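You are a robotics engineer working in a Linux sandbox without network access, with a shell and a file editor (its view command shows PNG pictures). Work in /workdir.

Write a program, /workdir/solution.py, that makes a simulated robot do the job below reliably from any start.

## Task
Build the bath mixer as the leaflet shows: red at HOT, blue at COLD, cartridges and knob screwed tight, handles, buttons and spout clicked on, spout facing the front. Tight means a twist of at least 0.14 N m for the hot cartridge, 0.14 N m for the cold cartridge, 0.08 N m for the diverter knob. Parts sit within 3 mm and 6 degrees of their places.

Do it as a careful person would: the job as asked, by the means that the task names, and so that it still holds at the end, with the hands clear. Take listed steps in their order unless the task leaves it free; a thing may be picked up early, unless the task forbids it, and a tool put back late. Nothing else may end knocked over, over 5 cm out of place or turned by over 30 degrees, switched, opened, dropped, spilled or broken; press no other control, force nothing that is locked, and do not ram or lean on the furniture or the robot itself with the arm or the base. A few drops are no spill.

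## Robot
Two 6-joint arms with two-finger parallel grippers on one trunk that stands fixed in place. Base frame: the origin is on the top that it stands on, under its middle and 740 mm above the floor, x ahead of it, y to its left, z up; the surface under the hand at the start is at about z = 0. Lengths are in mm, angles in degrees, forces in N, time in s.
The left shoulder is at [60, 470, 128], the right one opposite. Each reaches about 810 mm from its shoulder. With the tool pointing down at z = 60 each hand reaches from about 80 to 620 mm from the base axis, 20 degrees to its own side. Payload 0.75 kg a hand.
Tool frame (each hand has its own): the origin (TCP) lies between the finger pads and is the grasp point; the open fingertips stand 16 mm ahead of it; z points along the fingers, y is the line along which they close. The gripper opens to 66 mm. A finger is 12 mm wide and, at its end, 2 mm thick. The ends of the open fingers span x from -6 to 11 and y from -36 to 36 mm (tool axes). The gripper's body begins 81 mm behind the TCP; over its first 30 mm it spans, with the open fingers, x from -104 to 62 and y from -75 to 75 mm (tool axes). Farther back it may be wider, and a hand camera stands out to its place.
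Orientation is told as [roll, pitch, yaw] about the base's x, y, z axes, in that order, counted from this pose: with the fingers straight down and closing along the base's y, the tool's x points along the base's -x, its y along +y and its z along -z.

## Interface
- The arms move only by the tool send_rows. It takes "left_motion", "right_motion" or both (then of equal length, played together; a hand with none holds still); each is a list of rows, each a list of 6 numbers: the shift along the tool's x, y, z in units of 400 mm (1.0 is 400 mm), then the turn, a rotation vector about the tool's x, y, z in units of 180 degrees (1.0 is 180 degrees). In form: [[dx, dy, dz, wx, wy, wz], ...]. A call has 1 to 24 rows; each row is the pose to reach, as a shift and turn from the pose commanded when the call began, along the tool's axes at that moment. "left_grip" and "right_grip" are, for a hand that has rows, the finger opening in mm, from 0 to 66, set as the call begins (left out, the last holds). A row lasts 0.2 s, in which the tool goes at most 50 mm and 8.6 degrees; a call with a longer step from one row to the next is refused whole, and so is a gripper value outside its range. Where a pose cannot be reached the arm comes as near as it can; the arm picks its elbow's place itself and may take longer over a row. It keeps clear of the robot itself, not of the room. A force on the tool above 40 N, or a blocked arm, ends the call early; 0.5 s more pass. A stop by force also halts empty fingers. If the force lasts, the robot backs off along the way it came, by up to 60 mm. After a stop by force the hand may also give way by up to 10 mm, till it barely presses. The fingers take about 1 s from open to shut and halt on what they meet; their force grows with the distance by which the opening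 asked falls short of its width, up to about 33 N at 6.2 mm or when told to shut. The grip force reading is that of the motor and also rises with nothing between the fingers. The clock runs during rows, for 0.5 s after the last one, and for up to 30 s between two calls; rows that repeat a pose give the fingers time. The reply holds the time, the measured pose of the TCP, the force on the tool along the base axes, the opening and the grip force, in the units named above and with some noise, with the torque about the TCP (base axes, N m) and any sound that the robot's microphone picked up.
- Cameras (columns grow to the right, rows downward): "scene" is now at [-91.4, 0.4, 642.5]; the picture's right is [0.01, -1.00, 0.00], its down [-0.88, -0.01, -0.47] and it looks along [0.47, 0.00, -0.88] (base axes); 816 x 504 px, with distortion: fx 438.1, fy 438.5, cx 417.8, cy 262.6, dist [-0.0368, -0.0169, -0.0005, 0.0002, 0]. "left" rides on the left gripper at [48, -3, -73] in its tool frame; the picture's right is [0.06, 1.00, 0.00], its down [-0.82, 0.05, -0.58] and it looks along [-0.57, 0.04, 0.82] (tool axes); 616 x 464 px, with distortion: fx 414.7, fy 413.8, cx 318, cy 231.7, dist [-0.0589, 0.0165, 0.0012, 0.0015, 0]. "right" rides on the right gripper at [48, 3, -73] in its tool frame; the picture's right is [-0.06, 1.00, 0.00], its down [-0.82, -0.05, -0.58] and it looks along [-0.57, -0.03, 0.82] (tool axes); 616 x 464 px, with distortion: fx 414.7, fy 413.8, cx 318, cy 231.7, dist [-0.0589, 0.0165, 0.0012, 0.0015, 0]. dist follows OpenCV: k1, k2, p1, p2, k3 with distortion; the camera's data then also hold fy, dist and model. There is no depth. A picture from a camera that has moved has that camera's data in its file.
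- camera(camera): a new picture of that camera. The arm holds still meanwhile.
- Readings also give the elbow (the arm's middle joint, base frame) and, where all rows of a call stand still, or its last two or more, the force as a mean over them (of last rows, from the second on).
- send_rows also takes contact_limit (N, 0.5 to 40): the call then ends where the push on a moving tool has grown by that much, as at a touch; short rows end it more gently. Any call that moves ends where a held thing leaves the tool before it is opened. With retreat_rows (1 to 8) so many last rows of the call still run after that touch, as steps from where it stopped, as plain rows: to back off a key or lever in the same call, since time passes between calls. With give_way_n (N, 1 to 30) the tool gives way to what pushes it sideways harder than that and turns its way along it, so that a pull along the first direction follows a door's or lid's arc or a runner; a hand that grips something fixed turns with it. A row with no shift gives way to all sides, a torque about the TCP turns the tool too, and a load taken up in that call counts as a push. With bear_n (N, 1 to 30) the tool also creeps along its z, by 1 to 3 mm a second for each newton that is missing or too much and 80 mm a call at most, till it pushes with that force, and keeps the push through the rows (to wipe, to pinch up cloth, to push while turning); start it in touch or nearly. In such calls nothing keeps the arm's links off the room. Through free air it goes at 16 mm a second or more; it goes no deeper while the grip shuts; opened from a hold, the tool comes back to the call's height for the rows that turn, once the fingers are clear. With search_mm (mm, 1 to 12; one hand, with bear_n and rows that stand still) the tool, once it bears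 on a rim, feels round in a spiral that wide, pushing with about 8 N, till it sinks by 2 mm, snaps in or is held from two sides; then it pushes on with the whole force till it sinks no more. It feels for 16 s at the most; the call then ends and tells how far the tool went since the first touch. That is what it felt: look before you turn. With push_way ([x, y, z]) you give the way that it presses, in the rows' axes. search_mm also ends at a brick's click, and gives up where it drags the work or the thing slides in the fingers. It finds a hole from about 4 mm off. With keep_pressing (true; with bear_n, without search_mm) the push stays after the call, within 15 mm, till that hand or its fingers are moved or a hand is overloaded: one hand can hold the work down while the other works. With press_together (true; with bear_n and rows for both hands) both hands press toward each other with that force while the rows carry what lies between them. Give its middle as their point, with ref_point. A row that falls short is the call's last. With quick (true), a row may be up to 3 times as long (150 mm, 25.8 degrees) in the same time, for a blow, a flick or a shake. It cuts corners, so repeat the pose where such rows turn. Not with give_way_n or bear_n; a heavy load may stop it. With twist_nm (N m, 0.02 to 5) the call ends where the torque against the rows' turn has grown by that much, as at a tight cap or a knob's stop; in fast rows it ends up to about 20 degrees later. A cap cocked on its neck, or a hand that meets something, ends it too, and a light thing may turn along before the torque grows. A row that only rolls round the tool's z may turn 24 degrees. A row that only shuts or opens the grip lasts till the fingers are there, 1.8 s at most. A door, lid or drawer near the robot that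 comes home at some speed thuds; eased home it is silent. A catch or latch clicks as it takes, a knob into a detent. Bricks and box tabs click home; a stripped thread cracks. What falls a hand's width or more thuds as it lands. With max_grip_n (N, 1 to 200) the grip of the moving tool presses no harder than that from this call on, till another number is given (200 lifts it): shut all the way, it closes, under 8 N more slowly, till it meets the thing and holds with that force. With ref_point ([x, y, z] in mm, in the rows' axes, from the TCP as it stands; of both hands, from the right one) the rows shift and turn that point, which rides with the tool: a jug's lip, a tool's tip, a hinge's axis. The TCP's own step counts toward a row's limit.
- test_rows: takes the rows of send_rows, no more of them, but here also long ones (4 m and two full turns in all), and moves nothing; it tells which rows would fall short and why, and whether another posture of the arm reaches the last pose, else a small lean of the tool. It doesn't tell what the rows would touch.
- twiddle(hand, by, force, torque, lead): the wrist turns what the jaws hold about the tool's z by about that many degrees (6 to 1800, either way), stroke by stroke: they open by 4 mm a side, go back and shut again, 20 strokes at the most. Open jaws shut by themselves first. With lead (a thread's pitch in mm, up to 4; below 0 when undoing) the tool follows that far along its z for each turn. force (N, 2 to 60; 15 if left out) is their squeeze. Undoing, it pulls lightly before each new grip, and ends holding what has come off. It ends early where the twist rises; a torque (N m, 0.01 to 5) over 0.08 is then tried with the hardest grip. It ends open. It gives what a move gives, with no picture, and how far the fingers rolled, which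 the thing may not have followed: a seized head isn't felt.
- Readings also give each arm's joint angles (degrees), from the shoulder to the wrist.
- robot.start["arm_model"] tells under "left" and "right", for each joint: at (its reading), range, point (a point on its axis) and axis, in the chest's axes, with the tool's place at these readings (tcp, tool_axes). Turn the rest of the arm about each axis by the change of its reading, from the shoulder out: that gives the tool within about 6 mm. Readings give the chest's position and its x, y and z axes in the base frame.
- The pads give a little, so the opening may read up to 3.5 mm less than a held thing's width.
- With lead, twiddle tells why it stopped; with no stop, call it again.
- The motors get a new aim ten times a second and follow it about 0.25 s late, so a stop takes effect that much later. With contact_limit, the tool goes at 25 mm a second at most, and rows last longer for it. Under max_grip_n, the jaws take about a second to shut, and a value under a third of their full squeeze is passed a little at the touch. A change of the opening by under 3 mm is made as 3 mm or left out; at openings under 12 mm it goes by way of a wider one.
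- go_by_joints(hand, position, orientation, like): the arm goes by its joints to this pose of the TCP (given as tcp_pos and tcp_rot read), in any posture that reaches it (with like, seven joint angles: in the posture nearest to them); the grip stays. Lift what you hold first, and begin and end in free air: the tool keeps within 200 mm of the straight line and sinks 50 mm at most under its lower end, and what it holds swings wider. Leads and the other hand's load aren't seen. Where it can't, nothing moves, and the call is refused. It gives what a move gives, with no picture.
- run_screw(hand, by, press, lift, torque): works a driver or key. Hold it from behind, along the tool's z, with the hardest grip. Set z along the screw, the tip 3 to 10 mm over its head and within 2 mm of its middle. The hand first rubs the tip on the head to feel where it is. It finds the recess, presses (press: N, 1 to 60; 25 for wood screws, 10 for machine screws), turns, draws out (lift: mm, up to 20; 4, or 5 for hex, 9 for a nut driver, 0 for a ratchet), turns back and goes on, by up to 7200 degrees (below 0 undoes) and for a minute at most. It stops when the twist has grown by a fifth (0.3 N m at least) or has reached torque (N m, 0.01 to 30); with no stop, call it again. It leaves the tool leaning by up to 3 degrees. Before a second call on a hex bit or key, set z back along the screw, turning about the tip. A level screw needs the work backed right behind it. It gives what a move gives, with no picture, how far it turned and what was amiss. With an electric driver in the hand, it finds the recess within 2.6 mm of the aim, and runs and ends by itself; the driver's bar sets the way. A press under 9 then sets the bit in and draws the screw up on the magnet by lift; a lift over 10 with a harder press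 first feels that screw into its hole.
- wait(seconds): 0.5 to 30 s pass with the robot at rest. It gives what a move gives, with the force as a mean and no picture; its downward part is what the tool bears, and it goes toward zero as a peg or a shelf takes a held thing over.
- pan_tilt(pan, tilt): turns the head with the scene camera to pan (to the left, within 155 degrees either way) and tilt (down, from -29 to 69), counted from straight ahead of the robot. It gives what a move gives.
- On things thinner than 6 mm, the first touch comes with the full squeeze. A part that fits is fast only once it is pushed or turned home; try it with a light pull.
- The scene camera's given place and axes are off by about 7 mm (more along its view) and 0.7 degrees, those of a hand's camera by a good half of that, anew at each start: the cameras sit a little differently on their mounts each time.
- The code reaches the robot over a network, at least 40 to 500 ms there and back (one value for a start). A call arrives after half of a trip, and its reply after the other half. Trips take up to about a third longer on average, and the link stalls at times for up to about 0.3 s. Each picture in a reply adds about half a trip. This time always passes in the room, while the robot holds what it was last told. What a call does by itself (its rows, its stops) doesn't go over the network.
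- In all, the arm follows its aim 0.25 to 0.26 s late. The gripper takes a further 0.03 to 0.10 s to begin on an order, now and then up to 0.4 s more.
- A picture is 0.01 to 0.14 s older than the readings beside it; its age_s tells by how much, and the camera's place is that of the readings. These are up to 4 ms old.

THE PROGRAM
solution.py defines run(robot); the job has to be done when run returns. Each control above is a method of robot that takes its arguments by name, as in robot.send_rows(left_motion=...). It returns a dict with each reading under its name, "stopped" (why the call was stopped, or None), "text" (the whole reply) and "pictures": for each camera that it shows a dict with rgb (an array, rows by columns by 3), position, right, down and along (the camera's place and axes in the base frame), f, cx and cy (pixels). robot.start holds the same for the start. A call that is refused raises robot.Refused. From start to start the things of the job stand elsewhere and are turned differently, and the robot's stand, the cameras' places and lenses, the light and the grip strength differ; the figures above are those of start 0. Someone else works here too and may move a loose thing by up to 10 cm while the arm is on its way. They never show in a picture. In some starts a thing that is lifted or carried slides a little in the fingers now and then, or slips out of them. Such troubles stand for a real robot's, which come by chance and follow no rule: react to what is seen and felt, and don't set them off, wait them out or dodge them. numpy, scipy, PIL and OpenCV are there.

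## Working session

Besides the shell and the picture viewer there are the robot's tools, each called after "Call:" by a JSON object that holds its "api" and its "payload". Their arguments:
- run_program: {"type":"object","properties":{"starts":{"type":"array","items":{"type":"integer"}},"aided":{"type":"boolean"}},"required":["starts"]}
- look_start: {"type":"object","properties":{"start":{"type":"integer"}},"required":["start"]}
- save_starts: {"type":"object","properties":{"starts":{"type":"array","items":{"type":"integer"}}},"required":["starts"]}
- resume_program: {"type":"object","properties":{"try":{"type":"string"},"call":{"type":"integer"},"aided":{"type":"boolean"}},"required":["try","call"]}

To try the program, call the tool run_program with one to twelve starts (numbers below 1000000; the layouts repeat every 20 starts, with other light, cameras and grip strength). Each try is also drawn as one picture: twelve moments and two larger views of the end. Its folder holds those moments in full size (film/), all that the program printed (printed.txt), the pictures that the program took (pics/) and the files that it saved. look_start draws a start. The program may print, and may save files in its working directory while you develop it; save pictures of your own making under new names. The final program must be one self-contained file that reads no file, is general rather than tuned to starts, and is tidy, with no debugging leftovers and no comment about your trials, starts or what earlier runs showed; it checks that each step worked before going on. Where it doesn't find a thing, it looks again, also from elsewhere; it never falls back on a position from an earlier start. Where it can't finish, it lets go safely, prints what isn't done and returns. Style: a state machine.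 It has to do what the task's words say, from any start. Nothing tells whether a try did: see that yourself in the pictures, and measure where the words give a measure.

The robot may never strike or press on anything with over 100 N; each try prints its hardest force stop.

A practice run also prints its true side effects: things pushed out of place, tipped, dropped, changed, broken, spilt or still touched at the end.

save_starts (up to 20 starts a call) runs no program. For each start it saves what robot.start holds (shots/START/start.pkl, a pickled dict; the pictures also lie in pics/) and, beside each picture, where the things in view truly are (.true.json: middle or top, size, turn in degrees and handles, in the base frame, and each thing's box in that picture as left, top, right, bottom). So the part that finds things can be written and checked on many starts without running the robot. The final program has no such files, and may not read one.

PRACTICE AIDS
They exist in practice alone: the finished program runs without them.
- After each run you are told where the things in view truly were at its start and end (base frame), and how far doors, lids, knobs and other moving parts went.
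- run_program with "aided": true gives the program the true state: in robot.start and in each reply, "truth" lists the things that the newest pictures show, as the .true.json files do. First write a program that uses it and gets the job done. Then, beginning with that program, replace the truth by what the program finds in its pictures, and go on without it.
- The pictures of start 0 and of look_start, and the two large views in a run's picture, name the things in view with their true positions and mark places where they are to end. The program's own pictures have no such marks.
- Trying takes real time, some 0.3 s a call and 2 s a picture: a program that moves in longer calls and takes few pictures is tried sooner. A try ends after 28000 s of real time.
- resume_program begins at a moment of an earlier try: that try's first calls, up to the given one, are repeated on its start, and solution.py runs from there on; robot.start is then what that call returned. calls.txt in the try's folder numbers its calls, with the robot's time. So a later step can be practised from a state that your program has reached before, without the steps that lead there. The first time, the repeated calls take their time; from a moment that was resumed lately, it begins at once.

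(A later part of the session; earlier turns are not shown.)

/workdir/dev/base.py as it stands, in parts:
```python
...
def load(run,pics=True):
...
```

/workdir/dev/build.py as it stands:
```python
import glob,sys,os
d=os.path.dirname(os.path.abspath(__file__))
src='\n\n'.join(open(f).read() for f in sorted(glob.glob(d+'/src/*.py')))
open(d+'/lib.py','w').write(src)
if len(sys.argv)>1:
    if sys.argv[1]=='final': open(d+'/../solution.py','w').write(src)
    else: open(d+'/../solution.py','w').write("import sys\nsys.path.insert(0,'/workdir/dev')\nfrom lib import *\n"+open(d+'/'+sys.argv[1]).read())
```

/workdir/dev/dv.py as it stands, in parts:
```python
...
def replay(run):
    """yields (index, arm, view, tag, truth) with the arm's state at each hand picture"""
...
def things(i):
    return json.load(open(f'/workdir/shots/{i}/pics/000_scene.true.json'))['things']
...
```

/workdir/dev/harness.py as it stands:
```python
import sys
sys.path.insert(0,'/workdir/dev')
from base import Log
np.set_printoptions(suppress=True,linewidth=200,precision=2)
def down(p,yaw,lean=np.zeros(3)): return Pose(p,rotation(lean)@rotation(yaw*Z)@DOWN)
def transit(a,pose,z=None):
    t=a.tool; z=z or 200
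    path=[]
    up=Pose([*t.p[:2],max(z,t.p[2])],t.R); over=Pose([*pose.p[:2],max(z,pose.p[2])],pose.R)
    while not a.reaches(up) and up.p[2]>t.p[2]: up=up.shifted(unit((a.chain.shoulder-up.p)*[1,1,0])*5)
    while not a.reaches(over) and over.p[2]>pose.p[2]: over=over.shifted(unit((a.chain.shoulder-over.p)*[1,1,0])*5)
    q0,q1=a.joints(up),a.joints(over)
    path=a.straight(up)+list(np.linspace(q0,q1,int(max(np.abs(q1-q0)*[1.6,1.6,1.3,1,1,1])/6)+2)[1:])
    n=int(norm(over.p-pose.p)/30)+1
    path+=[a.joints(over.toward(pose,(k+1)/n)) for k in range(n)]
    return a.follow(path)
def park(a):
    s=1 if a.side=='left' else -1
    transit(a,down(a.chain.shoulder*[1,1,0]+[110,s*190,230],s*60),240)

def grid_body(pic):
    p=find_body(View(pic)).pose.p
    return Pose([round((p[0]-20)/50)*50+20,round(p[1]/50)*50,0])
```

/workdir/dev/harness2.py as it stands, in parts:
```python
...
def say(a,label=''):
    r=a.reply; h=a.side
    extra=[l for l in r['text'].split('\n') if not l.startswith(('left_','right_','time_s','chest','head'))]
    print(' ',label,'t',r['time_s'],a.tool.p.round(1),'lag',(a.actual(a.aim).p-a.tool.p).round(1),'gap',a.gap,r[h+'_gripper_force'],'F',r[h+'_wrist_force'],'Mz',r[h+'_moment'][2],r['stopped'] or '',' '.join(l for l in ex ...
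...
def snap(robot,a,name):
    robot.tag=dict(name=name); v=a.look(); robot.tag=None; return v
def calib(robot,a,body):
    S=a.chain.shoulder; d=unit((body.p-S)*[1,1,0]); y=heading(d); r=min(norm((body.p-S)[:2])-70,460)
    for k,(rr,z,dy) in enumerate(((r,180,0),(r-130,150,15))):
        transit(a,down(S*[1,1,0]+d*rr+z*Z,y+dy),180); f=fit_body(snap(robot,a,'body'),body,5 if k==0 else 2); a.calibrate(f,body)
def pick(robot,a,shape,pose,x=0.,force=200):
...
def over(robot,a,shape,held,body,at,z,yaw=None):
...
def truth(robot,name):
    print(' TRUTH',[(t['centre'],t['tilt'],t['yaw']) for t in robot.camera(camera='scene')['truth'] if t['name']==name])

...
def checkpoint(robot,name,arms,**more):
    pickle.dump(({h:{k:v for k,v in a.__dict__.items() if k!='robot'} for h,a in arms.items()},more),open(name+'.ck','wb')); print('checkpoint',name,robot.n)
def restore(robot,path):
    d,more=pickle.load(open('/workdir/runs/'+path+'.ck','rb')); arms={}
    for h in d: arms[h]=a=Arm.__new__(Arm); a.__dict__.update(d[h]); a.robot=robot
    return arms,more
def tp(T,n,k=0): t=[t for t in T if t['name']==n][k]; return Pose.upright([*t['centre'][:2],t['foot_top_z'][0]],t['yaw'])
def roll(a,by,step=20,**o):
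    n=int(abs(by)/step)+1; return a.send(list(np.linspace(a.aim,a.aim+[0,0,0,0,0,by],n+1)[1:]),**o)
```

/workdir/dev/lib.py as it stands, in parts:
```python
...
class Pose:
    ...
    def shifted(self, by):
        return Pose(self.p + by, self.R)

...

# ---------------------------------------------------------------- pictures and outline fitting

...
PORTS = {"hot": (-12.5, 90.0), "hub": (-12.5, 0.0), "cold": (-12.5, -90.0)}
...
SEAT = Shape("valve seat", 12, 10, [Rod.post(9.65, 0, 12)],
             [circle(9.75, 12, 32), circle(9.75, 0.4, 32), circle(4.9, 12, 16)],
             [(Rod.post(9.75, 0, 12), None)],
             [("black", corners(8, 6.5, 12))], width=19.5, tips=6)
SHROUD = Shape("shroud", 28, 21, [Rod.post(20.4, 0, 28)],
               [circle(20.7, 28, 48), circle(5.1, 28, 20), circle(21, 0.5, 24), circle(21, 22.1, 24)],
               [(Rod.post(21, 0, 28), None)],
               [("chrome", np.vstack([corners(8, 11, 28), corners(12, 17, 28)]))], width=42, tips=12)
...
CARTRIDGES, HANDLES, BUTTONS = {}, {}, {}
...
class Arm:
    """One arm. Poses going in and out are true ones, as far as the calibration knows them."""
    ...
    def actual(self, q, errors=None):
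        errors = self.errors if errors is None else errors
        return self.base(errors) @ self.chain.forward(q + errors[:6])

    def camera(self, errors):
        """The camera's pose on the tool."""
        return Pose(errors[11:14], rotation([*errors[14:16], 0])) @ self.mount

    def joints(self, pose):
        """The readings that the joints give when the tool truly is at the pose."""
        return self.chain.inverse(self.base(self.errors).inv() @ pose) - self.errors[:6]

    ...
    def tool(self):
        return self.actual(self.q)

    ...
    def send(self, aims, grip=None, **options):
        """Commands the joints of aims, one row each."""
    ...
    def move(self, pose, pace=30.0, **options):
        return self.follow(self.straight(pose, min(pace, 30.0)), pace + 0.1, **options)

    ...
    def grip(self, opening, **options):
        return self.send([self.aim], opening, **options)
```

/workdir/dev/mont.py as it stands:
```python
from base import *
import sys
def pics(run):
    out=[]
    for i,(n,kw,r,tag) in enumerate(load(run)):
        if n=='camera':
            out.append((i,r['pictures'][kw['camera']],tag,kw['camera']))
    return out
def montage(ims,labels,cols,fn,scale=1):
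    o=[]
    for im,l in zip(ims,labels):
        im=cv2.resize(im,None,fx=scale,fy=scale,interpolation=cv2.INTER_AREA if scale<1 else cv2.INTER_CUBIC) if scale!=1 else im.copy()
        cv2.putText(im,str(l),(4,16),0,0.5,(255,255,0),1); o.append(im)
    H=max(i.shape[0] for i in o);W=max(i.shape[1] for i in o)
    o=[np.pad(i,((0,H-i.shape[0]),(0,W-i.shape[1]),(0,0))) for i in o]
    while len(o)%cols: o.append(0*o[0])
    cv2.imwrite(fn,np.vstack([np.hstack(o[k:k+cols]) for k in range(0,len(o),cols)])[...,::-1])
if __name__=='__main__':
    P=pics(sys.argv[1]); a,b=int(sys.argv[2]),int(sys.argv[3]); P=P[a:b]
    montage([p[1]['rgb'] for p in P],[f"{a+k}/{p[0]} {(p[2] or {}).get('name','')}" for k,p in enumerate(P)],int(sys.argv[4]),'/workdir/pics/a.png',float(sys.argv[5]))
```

View /workdir/runs/012_start5/film.png

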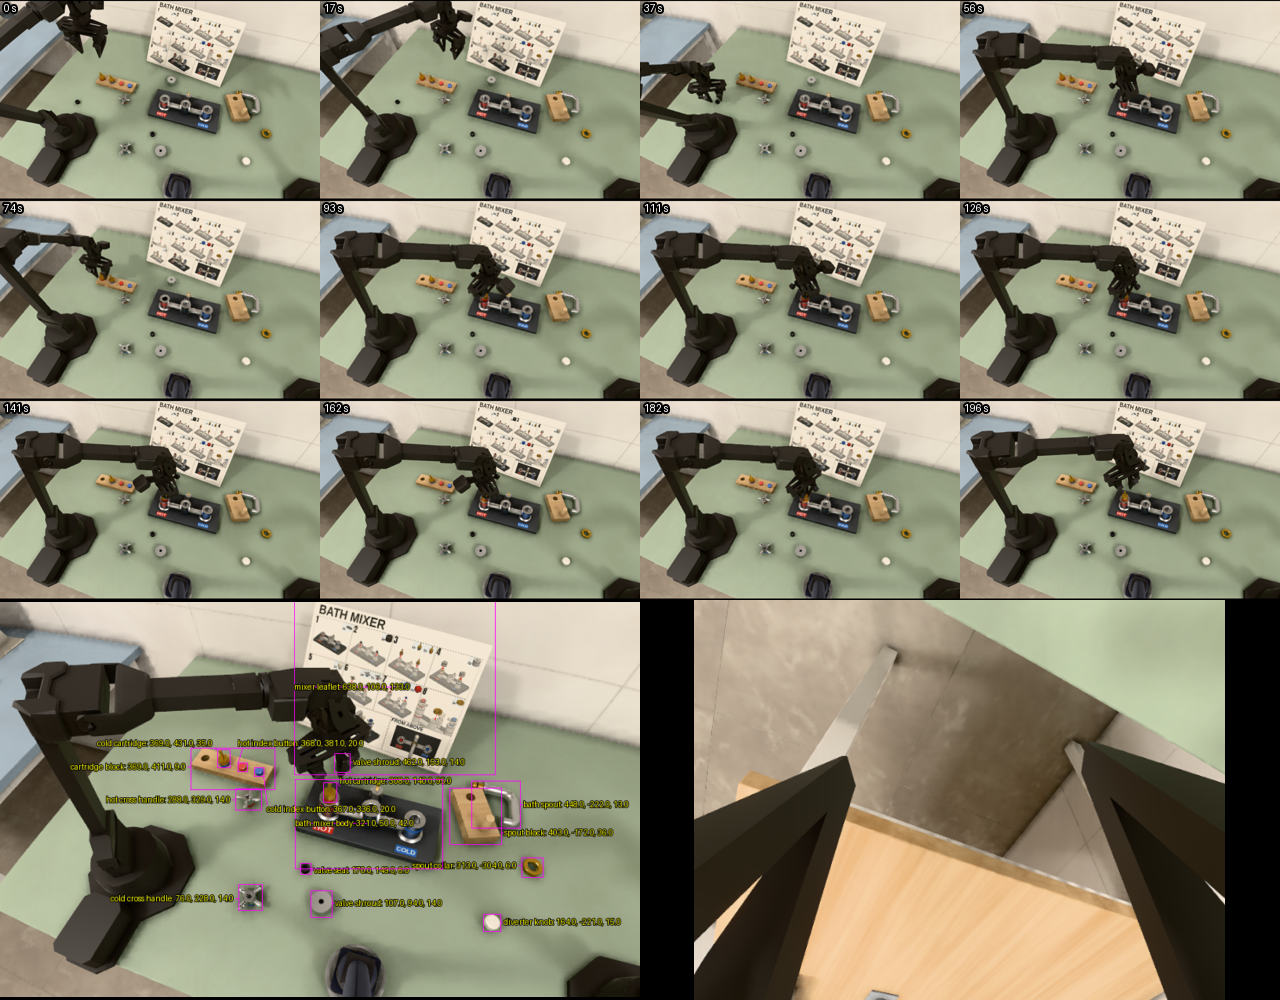

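```bash
cd /workdir/dev
python3 - <<'E'
from dv import *
ab={'valve seat':'se','valve shroud':'sh','spout collar':'co','hot cartridge':'HC','cold cartridge':'CC','hot cross handle':'HH','cold cross handle':'CH','hot index button':'HB','cold index button':'CB','bath spout':'SP','diverter knob':'kn','bath mixer body':'BODY'}
for i in range(20):
    T=things(i)
    print(i,' '.join(f"{ab[t['name']]}({t['centre'][0]:.0f},{t['centre'][1]:.0f})" for t in sorted(T,key=lambda t:ab.get(t['name'],'')) if t['name'] in ab))
print(json.dumps(things(0)[0]))
E
```

```text
0 BODY(320,-100) CB(289,158) CC(301,252) CH(175,145) HB(295,202) HC(308,306) HH(128,258) SP(325,-335) co(205,-167) kn(219,-390) se(215,263) se(307,92) sh(194,44) sh(171,-77)
1 BODY(370,-50) CB(402,198) CC(400,293) CH(252,203) HB(401,243) HC(399,348) HH(134,287) SP(400,-443) co(220,-194) kn(105,-347) se(469,150) se(264,302) sh(526,240) sh(213,92)
2 BODY(370,-50) CB(432,151) CC(416,244) CH(145,209) HB(424,195) HC(406,298) HH(270,364) SP(352,-316) co(228,-285) kn(145,-319) se(124,332) se(374,395) sh(289,281) sh(520,197)
3 CB(394,267) CC(396,362) CH(104,180) HB(395,312) HC(397,417) HH(303,245) SP(331,-281) co(185,-162) kn(85,-318) se(279,541) se(139,-9) sh(563,231) sh(234,350)
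4 BODY(370,-50) CB(424,192) CC(427,287) CH(341,193) HB(425,237) HC(428,342) HH(149,175) SP(431,-335) co(251,-297) kn(346,-450) se(447,425) se(537,38) sh(212,1) sh(513,139)
5 BODY(320,50) CB(367,336) CC(369,431) CH(76,228) HB(368,381) HC(371,486) HH(288,329) SP(448,-222) co(313,-304) kn(164,-221) se(216,538) se(170,149) sh(462,153) sh(107,94)
6 BODY(320,-100) CB(337,104) CC(345,198) CH(237,138) HB(341,148) HC(351,253) HH(190,275) SP(390,-349) co(179,-214) kn(121,-313) se(306,327) se(148,172) sh(180,-134) sh(523,301)
7 BODY(370,-100) CB(403,119) CC(407,214) CH(141,64) HB(405,164) HC(409,269) HH(304,229) SP(458,-449) co(229,-28) kn(331,-316) se(552,124) se(527,36) sh(309,417) sh(200,-248)
8 BODY(370,0) CB(347,225) CC(369,317) CH(169,249) HB(357,269) HC(382,371) HH(163,341) SP(377,-257) co(312,-412) kn(193,-279) se(247,3) se(281,271) sh(479,416) sh(498,215)
9 BODY(370,-50) CB(504,162) CC(485,255) CH(223,241) HB(495,206) HC(473,309) HH(237,376) SP(439,-331) co(498,-34) kn(116,-287) se(297,255) se(378,218) sh(500,35) sh(228,-88)
10 CB(442,279) CC(484,365) CH(348,296) HB(462,320) HC(509,414) HH(168,261) SP(419,-311) co(195,-80) kn(155,-161) se(297,469) se(261,389) sh(170,33) sh(499,13)
11 BODY(370,-150) CB(495,135) CC(447,217) CH(315,134) HB(472,174) HC(420,265) HH(197,240) SP(480,-428) co(196,-142) kn(364,-429) se(381,367) se(190,-87) sh(275,249) sh(515,-68)
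12 BODY(370,-50) CB(337,170) CC(354,264) CH(199,138) HB(345,214) HC(364,318) HH(174,336) SP(412,-338) co(142,-194) kn(132,-337) se(129,184) se(499,115) sh(272,388) sh(456,171)
13 BODY(320,-50) CB(346,158) CC(348,253) CH(185,96) HB(347,203) HC(350,308) HH(159,299) SP(352,-318) co(164,-334) kn(236,-279) se(227,246) se(425,92) sh(444,236) sh(167,-115)
14 BODY(370,-50) CB(354,186) CC(389,274) CH(215,156) HB(371,227) HC(409,325) HH(239,337) SP(486,-286) co(191,-76) kn(172,-389) se(396,396) se(224,-14) sh(196,72) sh(235,-165)
15 BODY(370,-50) CB(405,211) CC(399,306) CH(155,104) HB(402,256) HC(396,361) HH(196,316) SP(469,-298) co(307,-499) kn(322,-326) se(395,140) se(506,244) sh(216,233) sh(518,145)
16 BODY(370,-100) CB(440,202) CC(382,278) CH(200,65) HB(412,238) HC(349,322) HH(158,269) SP(455,-330) co(126,-222) kn(285,-412) se(260,210) se(493,5) sh(391,429) sh(195,-27)
17 BODY(370,-50) CB(337,161) CC(343,256) CH(250,205) HB(340,206) HC(347,311) HH(170,256) SP(494,-343) co(160,-325) kn(328,-253) se(533,321) se(251,327) sh(168,0) sh(231,83)
18 BODY(370,0) CB(382,234) CC(357,326) CH(123,192) HB(370,278) HC(342,379) HH(202,356) SP(386,-285) co(214,-54) kn(145,-342) se(461,228) se(190,284) sh(307,471) sh(518,456)
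19 CB(409,198) CC(405,293) CH(256,191) HB(407,243) HC(403,348) HH(252,345) SP(437,-344) co(217,59) kn(241,-427) se(135,142) se(543,77) sh(499,230) sh(388,442)
{"name": "valve seat", "centre": [215.0, 263.0, 6.0], "size": [20.0, 19.0, 12.0], "yaw": 162.0, "tilt": 0, "foot_top_z": [0.0, 12.0], "box": [247, 277, 261, 291]}
```

```bash
cd /workdir/dev; cat > e5.py <<'E'
exec(open('/workdir/dev/harness2.py').read())
def run(robot):
    robot=Log(robot); arms,m=restore(robot,'012_start5/seated'); a=arms['left']
    a.grip(0,max_grip_n=200); a.send([a.aim]*3); say(a,'hard')
    for k in range(12):
        roll(a,3); say(a,f'roll {a.aim[5]:.1f} {a.q[5]:.1f}')
        if k%3==2: truth(robot,'hot cartridge')
    print(a.reply['text'])
    a.grip(40);a.move(a.tool.shifted(50*Z)); truth(robot,'hot cartridge')
E
python3 build.py e5.py
```

```text
(no output)
```

Call:
{"api": "resume_program", "payload": {"try": "012_start5", "call": 87, "aided": true}}

```text
start 5: the program ran to its end; ended at 195 s after 21 calls; force stops 0; side effects: none; picture: runs/013_start5/film.png
truly, at the start (base frame, mm): valve seat middle [216.0, 538.0, 6.0], turned -104.0 degrees; valve shroud middle [462.0, 153.0, 14.0], turned -114.0 degrees; valve seat middle [170.0, 149.0, 6.0], turned -88.0 degrees; valve shroud middle [107.0, 94.0, 14.0], turned -59.0 degrees; spout collar middle [313.0, -304.0, 6.0], turned 62.0 degrees; hot cartridge middle [371.0, 486.0, 35.0], turned -91.0 degrees; hot cross handle middle [288.0, 329.0, 14.0], turned -83.0 degrees; hot index button middle [368.0, 381.0, 20.0], turned -91.0 degrees; cold cartridge middle [369.0, 431.0, 35.0], turned -91.0 degrees; cold cross handle middle [76.0, 228.0, 14.0], turned -110.0 degrees; cold index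 button middle [367.0, 336.0, 20.0], turned -91.0 degrees; bath spout middle [448.0, -222.0, 13.0], turned 94.0 degrees; diverter knob middle [164.0, -221.0, 15.0], turned 95.0 degrees; cartridge block middle [369.0, 411.0, 9.0], turned -91.0 degrees; spout block middle [403.0, -172.0, 36.0], turned -69.0 degrees; bath mixer body middle [320.0, 50.0, 42.0], turned -90.0 degrees
truly, at the end (base frame, mm): valve shroud middle [462.0, 153.0, 14.0], turned -114.0 degrees; valve seat middle [170.0, 149.0, 6.0], turned -88.0 degrees; valve shroud middle [107.0, 94.0, 14.0], turned -59.0 degrees; spout collar middle [313.0, -304.0, 6.0], turned 62.0 degrees; hot cartridge middle [308.0, 140.0, 95.0], turned -143.0 degrees; hot cross handle middle [288.0, 329.0, 14.0], turned -83.0 degrees; hot index button middle [368.0, 381.0, 20.0], turned -91.0 degrees; cold cartridge middle [369.0, 431.0, 35.0], turned -91.0 degrees; cold cross handle middle [76.0, 228.0, 14.0], turned -110.0 degrees; cold index button middle [367.0, 336.0, 20.0], turned -91.0 degrees; bath spout middle [448.0, -222.0, 13.0], turned 94.0 degrees; diverter knob middle [164.0, -221.0, 15.0], turned 95.0 degrees; bath mixer body middle [321.0, 50.0, 42.0], turned -90.0 degrees; cartridge block middle [369.0, 411.0, 9.0], turned -91.0 degrees; mixer leaflet middle [638.0, 106.0, 133.0], turned -99.0 degrees; spout block middle [403.0, -172.0, 36.0], turned -69.0 degrees
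  hard t 175.4 [307.2 139.6 100.8] lag [0.1 0.1 0.1] gap 23.0 30.0 F [1.4, -2.5, 1.6] Mz 0.04  
  roll -116.7 -119.9 t 176.5 [307.2 139.6 100.8] lag [0.1 0.1 0.1] gap 23.0 29.8 F [-1.7, 0.6, -0.9] Mz 0.25  
  roll -113.7 -118.0 t 177.6 [307.3 139.8 100.8] lag [ 0.  -0.1  0.1] gap 23.0 29.5 F [-3.2, 3.6, -2.4] Mz 0.42  
  roll -110.7 -116.0 t 178.7 [307.6 140.1 100.9] lag [-0.3 -0.4  0. ] gap 23.2 30.6 F [-5.0, 4.7, -3.7] Mz 0.65  
 TRUTH [([308.0, 140.0, 95.0], 0, -143.0)]
  roll -107.7 -113.4 t 180.4 [307.6 140.3 101. ] lag [-0.3 -0.6 -0.1] gap 23.5 31.5 F [-4.1, 2.4, -1.9] Mz 0.66  
  roll -104.7 -109.5 t 181.5 [307.5 139.8 100.9] lag [-0.2 -0.1 -0.1] gap 24.3 30.9 F [1.1, -3.7, 3.1] Mz 0.55  
  roll -101.7 -106.8 t 182.7 [307.4 139.6 100.8] lag [-0.1  0.1  0. ] gap 24.8 31.1 F [-0.8, -2.9, -0.3] Mz 0.63  
 TRUTH [([308.0, 140.0, 95.0], 0, -143.0)]
  roll -98.7 -103.6 t 184.5 [306.7 138.9 101. ] lag [ 0.6  0.8 -0.2] gap 25.1 31.2 F [-1.4, -1.4, 0.7] Mz 0.59  
  roll -95.7 -100.0 t 185.6 [306.3 138.1 100.8] lag [1.  1.6 0. ] gap 25.4 30.9 F [-0.4, -3.1, 0.6] Mz 0.54  
  roll -92.7 -97.2 t 186.7 [305.7 137.9 101. ] lag [ 1.6  1.8 -0.1] gap 25.7 31.2 F [-0.4, -2.3, 1.0] Mz 0.52  
 TRUTH [([308.0, 140.0, 95.0], 0, -143.0)]
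  roll -89.7 -93.5 t 188.4 [304.9 137.6 101. ] lag [ 2.4  2.1 -0.1] gap 25.9 30.9 F [-1.2, -2.3, 0.7] Mz 0.41  
  roll -86.7 -90.0 t 189.5 [304.1 137.1 101. ] lag [ 3.2  2.6 -0.1] gap 25.4 30.9 F [-2.2, -0.7, 0.0] Mz 0.33  
  roll -83.7 -86.7 t 190.7 [303.1 137.1 100.9] lag [ 4.2  2.6 -0. ] gap 25.1 31.3 F [-2.2, -0.7, -1.1] Mz 0.25  
 TRUTH [([308.0, 140.0, 95.0], 0, -143.0)]
time_s: 190.7
left_tcp_pos: [300.6, 136.0, 103.0]
left_tcp_rot: [-1.1, 2.7, 34.8]
left_wrist_force: [-2.2, -0.7, -1.1]
left_moment: [-0.27, -0.07, 0.25]
left_finger_gap: 25.1
left_gripper_force: 31.3
left_joint angles: [52.9, 13.2, 0.0, 97.1, 3.0, 68.7, 86.6]
left_elbow: [135.9, 369.2, 406.1]
right_tcp_pos: [170.9, -659.8, 227.9]
right_tcp_rot: [0.5, 0.3, -59.9]
right_wrist_force: [-0.5, 0.2, -1.2]
right_moment: [-0.13, -0.18, 0.04]
right_finger_gap: 65.9
right_gripper_force: 0.1
right_joint angles: [-60.1, -26.2, 0.0, 115.4, 0.5, 91.1, -0.3]
right_elbow: [20.9, -401.1, 424.1]
left joints allow a turn about the tool's z of: [260.0, -90.0]
chest position: [-0.0, -0.1, 128.0]
chest axes: [[1.0, 0.0, 0.0], [0.0, 1.0, 0.0], [0.0, 0.0, 1.0]]
head pan, tilt: [17.5, 56.2]
 TRUTH [([308.0, 140.0, 95.0], 0, -143.0)]
```

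```bash
cd /workdir/dev; cat >> harness2.py <<'E'
def screw(robot,a,period,grip,opening,name,twist=.12):
    for k in range(8):
        by=150-a.aim[5]; z0=a.tool.p[2]
        goal=a.joints(a.actual(a.aim).shifted(-by/180*Z)); goal[5]=150
        n=int(by/15)+1
        ok=a.send(list(np.linspace(a.aim,goal,n+1)[1:]),twist_nm=twist); say(a,f'roll {a.aim[5]:.1f} {a.q[5]:.1f}')
        truth(robot,name)
        if not ok: break
        a.grip(opening); roll(a,-300,23); a.grip(0); say(a,'regrip')
    for k in range(5):
        roll(a,3); say(a,f'roll {a.aim[5]:.1f} {a.q[5]:.1f}')
    truth(robot,name)
    roll(a,-3); a.grip(opening+4); a.move(a.tool.shifted(45*Z))
def descend(a,goal,levels,pace=3):
    for dz in levels:
        q=a.joints(goal(dz)); off=descend.off if dz!=levels[0] else None
        if off is None:
            a.move(goal(dz),pace); descend.off=a.aim-q
        else: a.send(list(np.linspace(a.aim,q+off,3)[1:]))
        say(a,f'dz {dz} miss {(a.tool.p-goal(dz).p).round(1)}')
E
cat > e6.py <<'E'
exec(open('/workdir/dev/harness2.py').read())
def run(robot):
    robot=Log(robot); arms={h:Arm(robot,h) for h in('left','right')}
    for a in arms.values(): park(a)
    r=robot.camera(camera='scene'); body=grid_body(r['pictures']['scene']); T=r['truth']
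    import json; T=json.load(open('/workdir/shots/13/pics/000_scene.true.json'))['things']
    a=arms['left']; calib(robot,a,body); at=PORTS['hot']
    k=[t['centre'][0]<300 for t in T if t['name']=='valve seat'].index(True)
    held=pick(robot,a,SEAT,tp(T,'valve seat',k),3,10)
    goal,held=over(robot,a,SEAT,held,body,at,78)
    a.move(goal(-5),3); a.grip(34); a.move(a.tool.shifted(25*Z))
    C=CARTRIDGES['hot']; held=pick(robot,a,C,tp(T,'hot cartridge'),0,15)
    goal,held=over(robot,a,C,held,body,at,78)
    a.move(goal(-8),3); say(a,'in')
    screw(robot,a,60,15,36,'hot cartridge'); snap(robot,a,'cartridge on')
    checkpoint(robot,'cart',arms,body=body,T=T)
    k=[t['centre'][0]>300 for t in T if t['name']=='valve shroud'].index(True)
    held=pick(robot,a,SHROUD,tp(T,'valve shroud',k),3,15)
    goal,held=over(robot,a,SHROUD,held,body,at,124)
    descend(a,goal,[-10,-20,-24,-28,-32,-38,-44,-46,-48,-50]); truth(robot,'valve shroud')
    a.grip(60); a.move(a.tool.shifted(45*Z)); snap(robot,a,'shroud on'); truth(robot,'valve shroud')
    checkpoint(robot,'shroud',arms,body=body,T=T)
    H=HANDLES['hot']; held=pick(robot,a,H,tp(T,'hot cross handle'),0,200)
    goal,held=over(robot,a,H,held,body,at,124,0)
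    checkpoint(robot,'handle',arms,body=body,T=T,held=held,goal=goal(0))
    descend(a,goal,[0,-3,-6,-9,-12,-15,-18,-21,-24,-27,-30]); truth(robot,'hot cross handle')
    a.move(a.tool.shifted(.5*Z)); a.grip(40); a.move(a.tool.shifted(45*Z)); snap(robot,a,'handle on'); truth(robot,'hot cross handle')
    checkpoint(robot,'handled',arms,body=body,T=T)
E
python3 build.py e6.py
```

```text
(no output)
```

Call:
{"api": "run_program", "payload": {"starts": [13], "aided": true}}

```text
start 13: the program ran to its end; ended at 205 s after 150 calls; force stops 0; side effects: none; picture: runs/014_start13/film.png
truly, at the start (base frame, mm): valve seat middle [227.0, 246.0, 6.0], turned -45.0 degrees; valve shroud middle [444.0, 236.0, 14.0], turned 11.0 degrees; valve seat middle [425.0, 92.0, 6.0], turned -111.0 degrees; valve shroud middle [167.0, -115.0, 14.0], turned -171.0 degrees; spout collar middle [164.0, -334.0, 6.0], turned 10.0 degrees; hot cartridge middle [350.0, 308.0, 35.0], turned -91.0 degrees; hot cross handle middle [159.0, 299.0, 14.0], turned 4.0 degrees; hot index button middle [347.0, 203.0, 20.0], turned -91.0 degrees; cold cartridge middle [348.0, 253.0, 35.0], turned -91.0 degrees; cold cross handle middle [185.0, 96.0, 14.0], turned -105.0 degrees; cold index button middle [346.0, 158.0, 20.0], turned -91.0 degrees; bath spout middle [352.0, -318.0, 62.0], turned -98.0 degrees; diverter knob middle [236.0, -279.0, 15.0], turned -111.0 degrees; bath mixer body middle [320.0, -50.0, 42.0], turned -90.0 degrees; mixer leaflet middle [560.0, -154.0, 133.0], turned -86.0 degrees; spout block middle [354.0, -319.0, 36.0], turned -98.0 degrees
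truly, at the end (base frame, mm): valve shroud middle [308.0, 39.0, 92.0], turned -17.0 degrees; valve seat middle [425.0, 92.0, 6.0], turned -111.0 degrees; valve shroud middle [167.0, -115.0, 14.0], turned -171.0 degrees; spout collar middle [164.0, -334.0, 6.0], turned 10.0 degrees; hot cross handle middle [308.0, 40.0, 123.0], turned 1.0 degrees; hot index button middle [346.0, 204.0, 20.0], turned -91.0 degrees; cold cartridge middle [347.0, 254.0, 35.0], turned -91.0 degrees; cold cross handle middle [185.0, 96.0, 14.0], turned -105.0 degrees; cold index button middle [346.0, 159.0, 20.0], turned -91.0 degrees; bath spout middle [352.0, -318.0, 62.0], turned -98.0 degrees; diverter knob middle [236.0, -279.0, 15.0], turned -111.0 degrees; bath mixer body middle [320.0, -50.0, 42.0], turned -90.0 degrees; cartridge block middle [347.0, 234.0, 9.0], turned -91.0 degrees; mixer leaflet middle [560.0, -154.0, 133.0], turned -86.0 degrees; spout block middle [354.0, -319.0, 36.0], turned -98.0 degrees
8] gap 40.3 14.0 F [-0.1, -2.6, 4.1] Mz 0.0  
  dz -50 miss [-0.1 -0.4  6.7] t 162.7 [308.8  36.3 108.4] lag [ 0.1  0.3 -5.6] gap 40.3 14.0 F [-0.8, 3.1, 2.0] Mz -0.01  
 TRUTH [([308.0, 39.0, 96.0], 1, -17.0), ([167.0, -115.0, 14.0], 0, -171.0)]
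 TRUTH [([308.0, 39.0, 92.0], 0, -17.0), ([167.0, -115.0, 14.0], 0, -171.0)]
checkpoint shroud 114
 fit hot handle [-1.3  1.4  1.9] 3 0.69
 fit hot handle [-0.2  0.2 -0.2] 3 0.74
  at t 176.6 [156.8 300.5  29.9] lag [8.1 1.7 2.2] gap 43.2 0.1 F [0.3, -0.7, -8.4] Mz -0.11  
  shut t 179.1 [156.4 300.1  31.4] lag [8.5 2.1 0.8] gap 22.9 29.6 F [0.0, -0.4, 0.5] Mz -0.04  
  lifted t 180.3 [156.8 300.6  68.1] lag [8.1 1.7 4.3] gap 22.9 30.6 F [1.1, -0.4, -7.2] Mz 0.0  
 held [-1.7  0.7 29.4] was [-0.4  0.  29.7] [ 0.9  0.  -0.1] 0.19 80
 held [-1.4  1.4 30. ] was [-1.7  0.7 29.4] [ 0.1  0.5 -0.4] 0.23 78
 body [-0.9  0.3 -0. ] 0.61 180
  over t 190.1 [304.6  40.6 157.7] lag [ 2.2  0.1 11.7] gap 22.7 30.3 F [3.7, -6.3, -3.7] Mz 0.02  
 miss [0.4 0.3 3.7]
checkpoint handle 133
  dz 0 miss [1.8 0.9 1.2] t 191.2 [305.9  41.2 155.2] lag [-1.3 -0.1  6.6] gap 22.7 30.1 F [8.3, -15.8, 3.3] Mz 0.04  
  dz -3 miss [1.8 0.8 4.2] t 192.2 [305.9  41.1 155.2] lag [-1.2 -0.1  3.6] gap 22.7 29.8 F [4.7, -8.1, 2.2] Mz -0.01  
  dz -6 miss [1.8 0.8 7.2] t 193.3 [305.9  41.1 155.2] lag [-1.2 -0.1  0.6] gap 22.7 29.8 F [7.5, -13.5, 7.7] Mz -0.03  
  dz -9 miss [ 1.7  0.9 10.2] t 194.3 [305.8  41.2 155.2] lag [-1.1 -0.3 -2.3] gap 22.7 29.7 F [4.5, -9.6, 10.1] Mz 0.02  
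  dz -12 miss [ 1.6  1.  13.2] t 195.4 [305.7  41.3 155.2] lag [-1.  -0.4 -5.3] gap 22.7 30.3 F [4.7, -8.9, 11.2] Mz 0.04  
  dz -15 miss [ 1.6  1.1 16.2] t 196.4 [305.7  41.4 155.2] lag [-1.  -0.6 -8.3] gap 22.7 29.5 F [2.1, -6.2, 14.0] Mz -0.03  
  dz -18 miss [ 1.5  1.2 19.2] t 197.5 [305.6  41.5 155.1] lag [ -0.9  -0.7 -11.3] gap 22.7 30.2 F [2.9, -4.5, 14.7] Mz 0.02  
  dz -21 miss [ 1.4  1.3 22.1] t 198.5 [305.5  41.6 155.1] lag [ -0.8  -0.8 -14.3] gap 22.7 29.6 F [2.1, -2.2, 16.6] Mz -0.02  
  dz -24 miss [ 1.5  1.1 25.1] t 199.6 [305.6  41.4 155.1] lag [ -0.8  -0.7 -17.3] gap 22.7 30.3 F [-0.1, 0.9, 19.2] Mz -0.01  
  dz -27 miss [ 1.4  1.2 28.1] t 200.6 [305.5  41.5 155.1] lag [ -0.7  -0.8 -20.3] gap 22.7 29.3 F [0.3, 1.8, 20.4] Mz -0.01  
  dz -30 miss [ 1.4  1.3 31. ] t 201.7 [305.5  41.6 155. ] lag [ -0.7  -1.  -23.1] gap 22.7 30.4 F [-0.9, 2.3, 25.9] Mz 0.0  
 TRUTH [([305.0, 43.0, 137.0], 4, -1.0)]
 TRUTH [([308.0, 40.0, 123.0], 0, 1.0)]
checkpoint handled 150
```

```bash
cd /workdir; cut -c1-170 runs/014_start13/printed.txt | head -62; cd dev; cat mont.py sel.py; python3 - <<'E'
from dv import *
for i,a,v,tag,tr in replay('/workdir/runs/014_start13'): print(i,tag.get('name'),end='; ')
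E
```

```text
 fit valve seat [-0.9  0.6  0.5] -45 0.93
 fit valve seat [-0.1  0.1  0.1] -45 0.94
  at t 36.8 [227.4 244.9  21.9] lag [-2.2  2.   2. ] gap 41.9 0.0 F [5.0, -6.3, -5.2] Mz 0.06  
  shut t 40.5 [226.3 245.2  22.1] lag [-1.   1.7  1.8] gap 18.7 8.1 F [1.8, -3.6, 0.3] Mz -0.05  
  lifted t 41.8 [226.8 245.3  62.4] lag [ 1.  -1.9  4.3] gap 18.7 7.6 F [1.2, -0.4, -7.5] Mz 0.02  
 held [ 0.9  0.  22.2] was [ 1.2  0.  21.5] [-0.1  0.4 -0. ] 0.79 47
 held [ 0.9 -0.  22.5] was [ 0.9  0.  22.2] [ 0.1  2.3 -0. ] 0.66 47
 body [-0.4  0.2  0.5] 0.85 187
  over t 49.6 [306.6  40.4 106. ] lag [ 1.3 -1.6 13.5] gap 18.7 8.6 F [0.8, -1.9, -5.8] Mz 0.01  
 miss [-0.6  0.4  4.9]
 fit hot cartridge [-0.6  0.5  0.1] -91 0.76
 fit hot cartridge [-0.9 -0.2  0.8] -91 0.72
  at t 61.0 [348.8 308.3  41.5] lag [-1.2  1.  -2.3] gap 45.7 0.0 F [2.2, -1.3, 3.6] Mz 0.04  
  shut t 64.3 [348.6 308.6  40.6] lag [-1.   0.6 -1.4] gap 23.2 14.0 F [-4.5, 3.0, 1.7] Mz -0.01  
  lifted t 65.5 [347.7 308.3  80.2] lag [ 3.5 -1.1  7.2] gap 23.2 13.8 F [2.3, -1.0, -7.4] Mz 0.05  
 held [ 0.2  0.  34.1] was [ 0.2  0.  33.7] [-0.2  0.3 -0.2] 0.9 59
 held [ 0.4  0.1 33.9] was [ 0.2  0.  34.1] [-0.1 -0.  -0. ] 0.95 58
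 body [-0.6  0.2  0.7] 0.87 196
  over t 73.7 [306.7  40.  116.7] lag [-0.5 -1.1  8.5] gap 23.2 13.9 F [0.3, -1.4, -3.2] Mz -0.01  
 miss [-0.3 -0.3  4.1]
  in t 75.3 [307.5  40.7 108.8] lag [-1.1  0.6  0.5] gap 23.2 13.6 F [3.6, -4.5, 2.6] Mz -0.01  
  roll 150.0 150.0 t 78.1 [306.1  40.3 107.9] lag [0.3 1.  0.6] gap 23.2 13.7 F [1.9, -4.1, 2.3] Mz 0.03  
 TRUTH [([307.0, 41.0, 103.0], 1, 61.0)]
  regrip t 84.2 [306.7  40.6 107.8] lag [-0.3  0.7  0.7] gap 23.2 14.1 F [-0.4, 2.0, 0.2] Mz 0.02  
  roll 150.0 149.9 t 89.1 [306.5  40.4 106.8] lag [-0.2  0.9  0. ] gap 23.2 13.7 F [0.3, 0.0, 1.7] Mz -0.04  
 TRUTH [([308.0, 40.0, 99.0], 0, 122.0)]
  regrip t 95.5 [306.7  40.8 105.8] lag [-0.3  0.5  1.1] gap 23.2 13.9 F [-2.8, 5.0, -0.1] Mz 0.02  
  roll 150.0 149.7 t 100.8 [306.2  40.5 104.5] lag [0.1 0.8 0.7] gap 23.2 14.3 F [3.2, -8.3, 7.0] Mz 0.06  
 TRUTH [([308.0, 40.0, 98.0], 0, -178.0)]
  regrip t 107.0 [306.9  40.8 104.6] lag [-0.6  0.5  0.6] gap 23.2 14.5 F [-0.3, -0.5, 1.0] Mz 0.03  
  roll 150.0 149.6 t 111.9 [306.5  40.3 103.2] lag [-0.2  1.   0.3] gap 23.2 13.9 F [-2.1, 3.9, -0.7] Mz 0.02  
 TRUTH [([308.0, 40.0, 96.0], 0, -118.0)]
  regrip t 118.0 [306.9  40.8 103. ] lag [-0.6  0.5  0.5] gap 23.4 13.6 F [-1.3, 3.1, -0.1] Mz 0.0  
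  roll 24.1 24.1 t 121.8 [307.1  39.4 102.4] lag [0. 0. 0.] gap 23.6 13.8 F [3.0, -3.9, 2.3] Mz -0.28 stopped in row 14 (left hand): the torque grew by the amount asked; 
 TRUTH [([308.0, 40.0, 95.0], 0, 66.0)]
  roll 27.1 24.5 t 122.9 [307.1  39.4 102.4] lag [-0.  0. -0.] gap 23.4 13.7 F [-1.4, 2.4, -0.7] Mz 0.13  
  roll 30.1 26.5 t 123.8 [307.1  39.4 102.4] lag [-0.  0. -0.] gap 23.4 13.4 F [-0.2, 0.5, -0.7] Mz 0.27  
  roll 33.1 29.3 t 124.6 [307.   39.3 102.4] lag [ 0.1  0.1 -0. ] gap 23.4 13.8 F [4.0, -9.1, 4.6] Mz 0.3  
  roll 36.1 32.3 t 125.7 [307.   39.3 102.4] lag [ 0.1  0.1 -0. ] gap 23.6 13.6 F [-1.5, 1.0, -1.1] Mz 0.35  
  roll 39.1 34.7 t 126.5 [306.9  39.1 102.4] lag [ 0.2  0.3 -0. ] gap 23.8 14.8 F [-2.5, 2.9, -0.4] Mz 0.43  
 TRUTH [([308.0, 40.0, 95.0], 0, 61.0)]
checkpoint cart 81
 fit shroud [-0.3 -0.1 -0.8] 11 0.77
 fit shroud [-0.2  0.4  0.7] 11 0.85
  at t 138.9 [446.2 234.1  27.2] lag [ 8.6 -2.7 -1.5] gap 63.7 0.1 F [-9.8, 5.9, 0.3] Mz 0.05  
  shut t 142.2 [446.3 234.3  26.9] lag [ 8.4 -2.9 -1.2] gap 40.3 13.1 F [-7.3, 4.7, 1.0] Mz 0.03  
  lifted t 143.5 [445.3 234.9  60.2] lag [10.  -3.8 12.8] gap 40.3 14.3 F [1.8, -1.7, -7.6] Mz -0.05  
 held [ 3.1 -0.1 27. ] was [ 3.3  0.  27. ] [-0.1  0.8  0. ] 0.74 80
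 held [ 3.2 -0.1 26.9] was [ 3.1 -0.1 27. ] [0.1 0.  0. ] 0.82 80
 body [-0.1 -0.8  0.7] 0.72 148
  over t 151.6 [309.4  36.7 156.1] lag [-0.3  0.4  8.4] gap 40.3 13.7 F [10.2, -17.8, 2.5] Mz 0.02  
 miss [ 0.5 -0.1  4.3]
  dz -10 miss [-0.2 -0.6  4. ] t 153.2 [308.7  36.  145.7] lag [ 0.1  0.6 -2.9] gap 40.3 13.7 F [3.1, -5.6, 3.4] Mz 0.01  
  dz -20 miss [-0.1 -0.2  4.7] t 154.3 [308.8  36.4 136.4] lag [ 0.1  0.2 -3.6] gap 40.3 13.7 F [1.0, -3.4, 2.9] Mz 0.04  
  dz -24 miss [ 0.2 -0.6  6.4] t 155.3 [309.1  36.  134.1] lag [-0.2  0.5 -5.3] gap 40.3 13.4 F [0.0, 0.4, 3.5] Mz 0.0  
  dz -28 miss [ 0.3 -1.2  7.3] t 156.4 [309.2  35.4 131. ] lag [-0.3  1.1 -6.2] gap 40.3 14.1 F [0.4, -1.2, 3.4] Mz 0.02  
  dz -32 miss [ 0.4 -0.9  8.1] t 157.4 [309.3  35.7 127.8] lag [-0.4  0.8 -7. ] gap 40.3 13.8 F [0.5, -1.0, 4.6] Mz 0.01  
  dz -38 miss [ 0.3 -0.6  8.1] t 158.5 [309.2  36.1 121.8] lag [-0.3  0.5 -7. ] gap 40.3 13.5 F [0.2, -0.4, 4.0] Mz -0.02  
  dz -44 miss [ 0.2 -0.8  7.8] t 159.5 [309.1  35.9 115.5] lag [-0.2  0.7 -6.7] gap 40.3 13.6 F [0.9, -1.4, 4.3] Mz -0.02  
  dz -46 miss [ 0.  -0.3  7.7] t 160.6 [308.9  36.4 113.4] lag [-0.   0.2 -6.6] gap 40.3 14.4 F [0.7, -1.0, 2.7] Mz 0.0  
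  dz -48 miss [-0.1 -0.6  6.9] t 161.6 [308.8  36.1 110.6] lag [ 0.1  0.5 -5.8] gap 40.3 14.0 F [-0.1, -2.6, 4.1] Mz 0.0  
  dz -50 miss [-0.1 -0.4  6.7] t 162.7 [308.8  36.3 108.4] lag [ 0.1  0.3 -5.6] gap 40.3 14.0 F [-0.8, 3.1, 2.0] Mz -0.01  
from base import *
import sys
def pics(run):
    out=[]
    for i,(n,kw,r,tag) in enumerate(load(run)):
        if n=='camera':
            out.append((i,r['pictures'][kw['camera']],tag,kw['camera']))
    return out
def montage(ims,labels,cols,fn,scale=1):
    o=[]
    for im,l in zip(ims,labels):
        im=cv2.resize(im,None,fx=scale,fy=scale,interpolation=cv2.INTER_AREA if scale<1 else cv2.INTER_CUBIC) if scale!=1 else im.copy()
        cv2.putText(im,str(l),(4,16),0,0.5,(255,255,0),1); o.append(im)
    H=max(i.shape[0] for i in o);W=max(i.shape[1] for i in o)
    o=[np.pad(i,((0,H-i.shape[0]),(0,W-i.shape[1]),(0,0))) for i in o]
    while len(o)%cols: o.append(0*o[0])
    cv2.imwrite(fn,np.vstack([np.hstack(o[k:k+cols]) for k in range(0,len(o),cols)])[...,::-1])
if __name__=='__main__':
    P=pics(sys.argv[1]); a,b=int(sys.argv[2]),int(sys.argv[3]); P=P[a:b]
    montage([p[1]['rgb'] for p in P],[f"{a+k}/{p[0]} {(p[2] or {}).get('name','')}" for k,p in enumerate(P)],int(sys.argv[4]),'/workdir/pics/a.png',float(sys.argv[5]))
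from mont import *
P=pics(sys.argv[1]); ks=[int(k) for k in sys.argv[2].split(',')]
crop=[int(v) for v in sys.argv[5].split(',')] if len(sys.argv)>5 else [0,0,2000,2000]
g=float(sys.argv[6]) if len(sys.argv)>6 else 1
montage([((P[k][1]['rgb'][crop[1]:crop[3],crop[0]:crop[2]]/255.)**g*255).astype(np.uint8) for k in ks],[f"{k}/{P[k][0]} {(P[k][2] or {}).get('name','')}" for k in ks],int(sys.argv[3]),'/workdir/pics/a.png',float(sys.argv[4]))
8 body; 10 body; 13 valve seat; 15 valve seat; 23 held valve seat; 25 held valve seat; 34 hot cartridge; 36 hot cartridge; 42 held hot cartridge; 44 held hot cartridge; 81 cartridge on; 84 shroud; 86 shroud; 92 held shroud; 94 held shroud; 113 shroud on; 117 hot handle; 119 hot handle; 126 held hot handle; 128 held hot handle; 149 handle on; 
```

```bash
cd /workdir/dev; python3 sel.py ../runs/014_start13 11,15,16,18,20,21 3 0.8
```

```text
(no output)
```

View /workdir/pics/a.png

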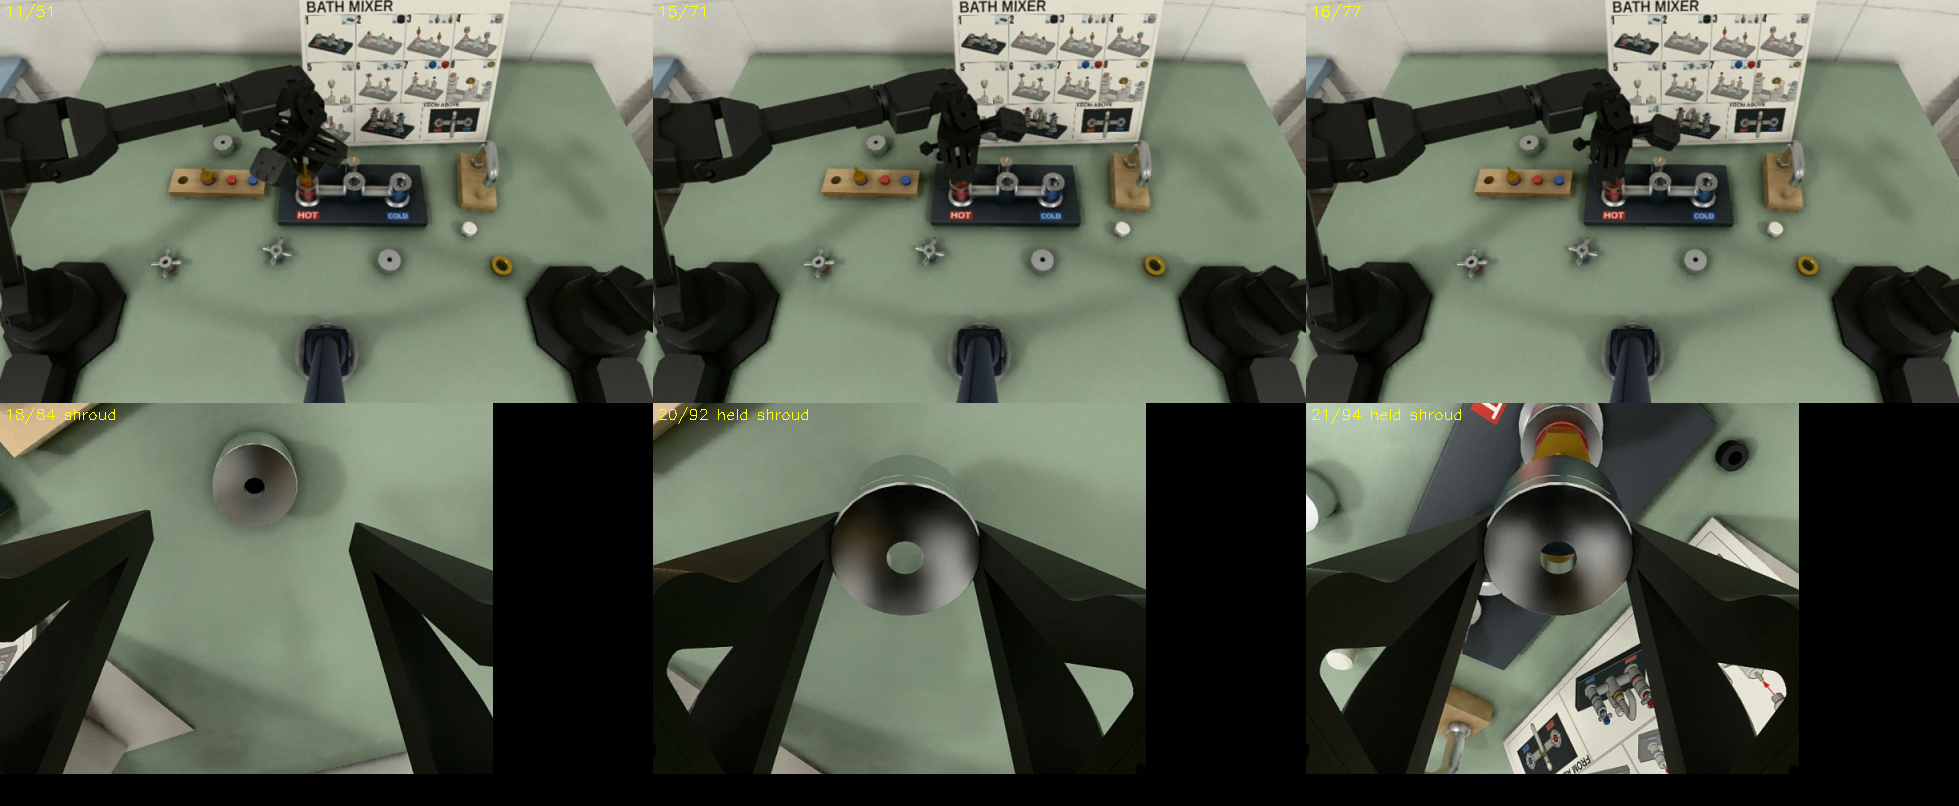

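```bash
cd /workdir/dev; python3 sel.py ../runs/014_start13 17,23,26,27,28,31 3 1
```

```text
(no output)
```

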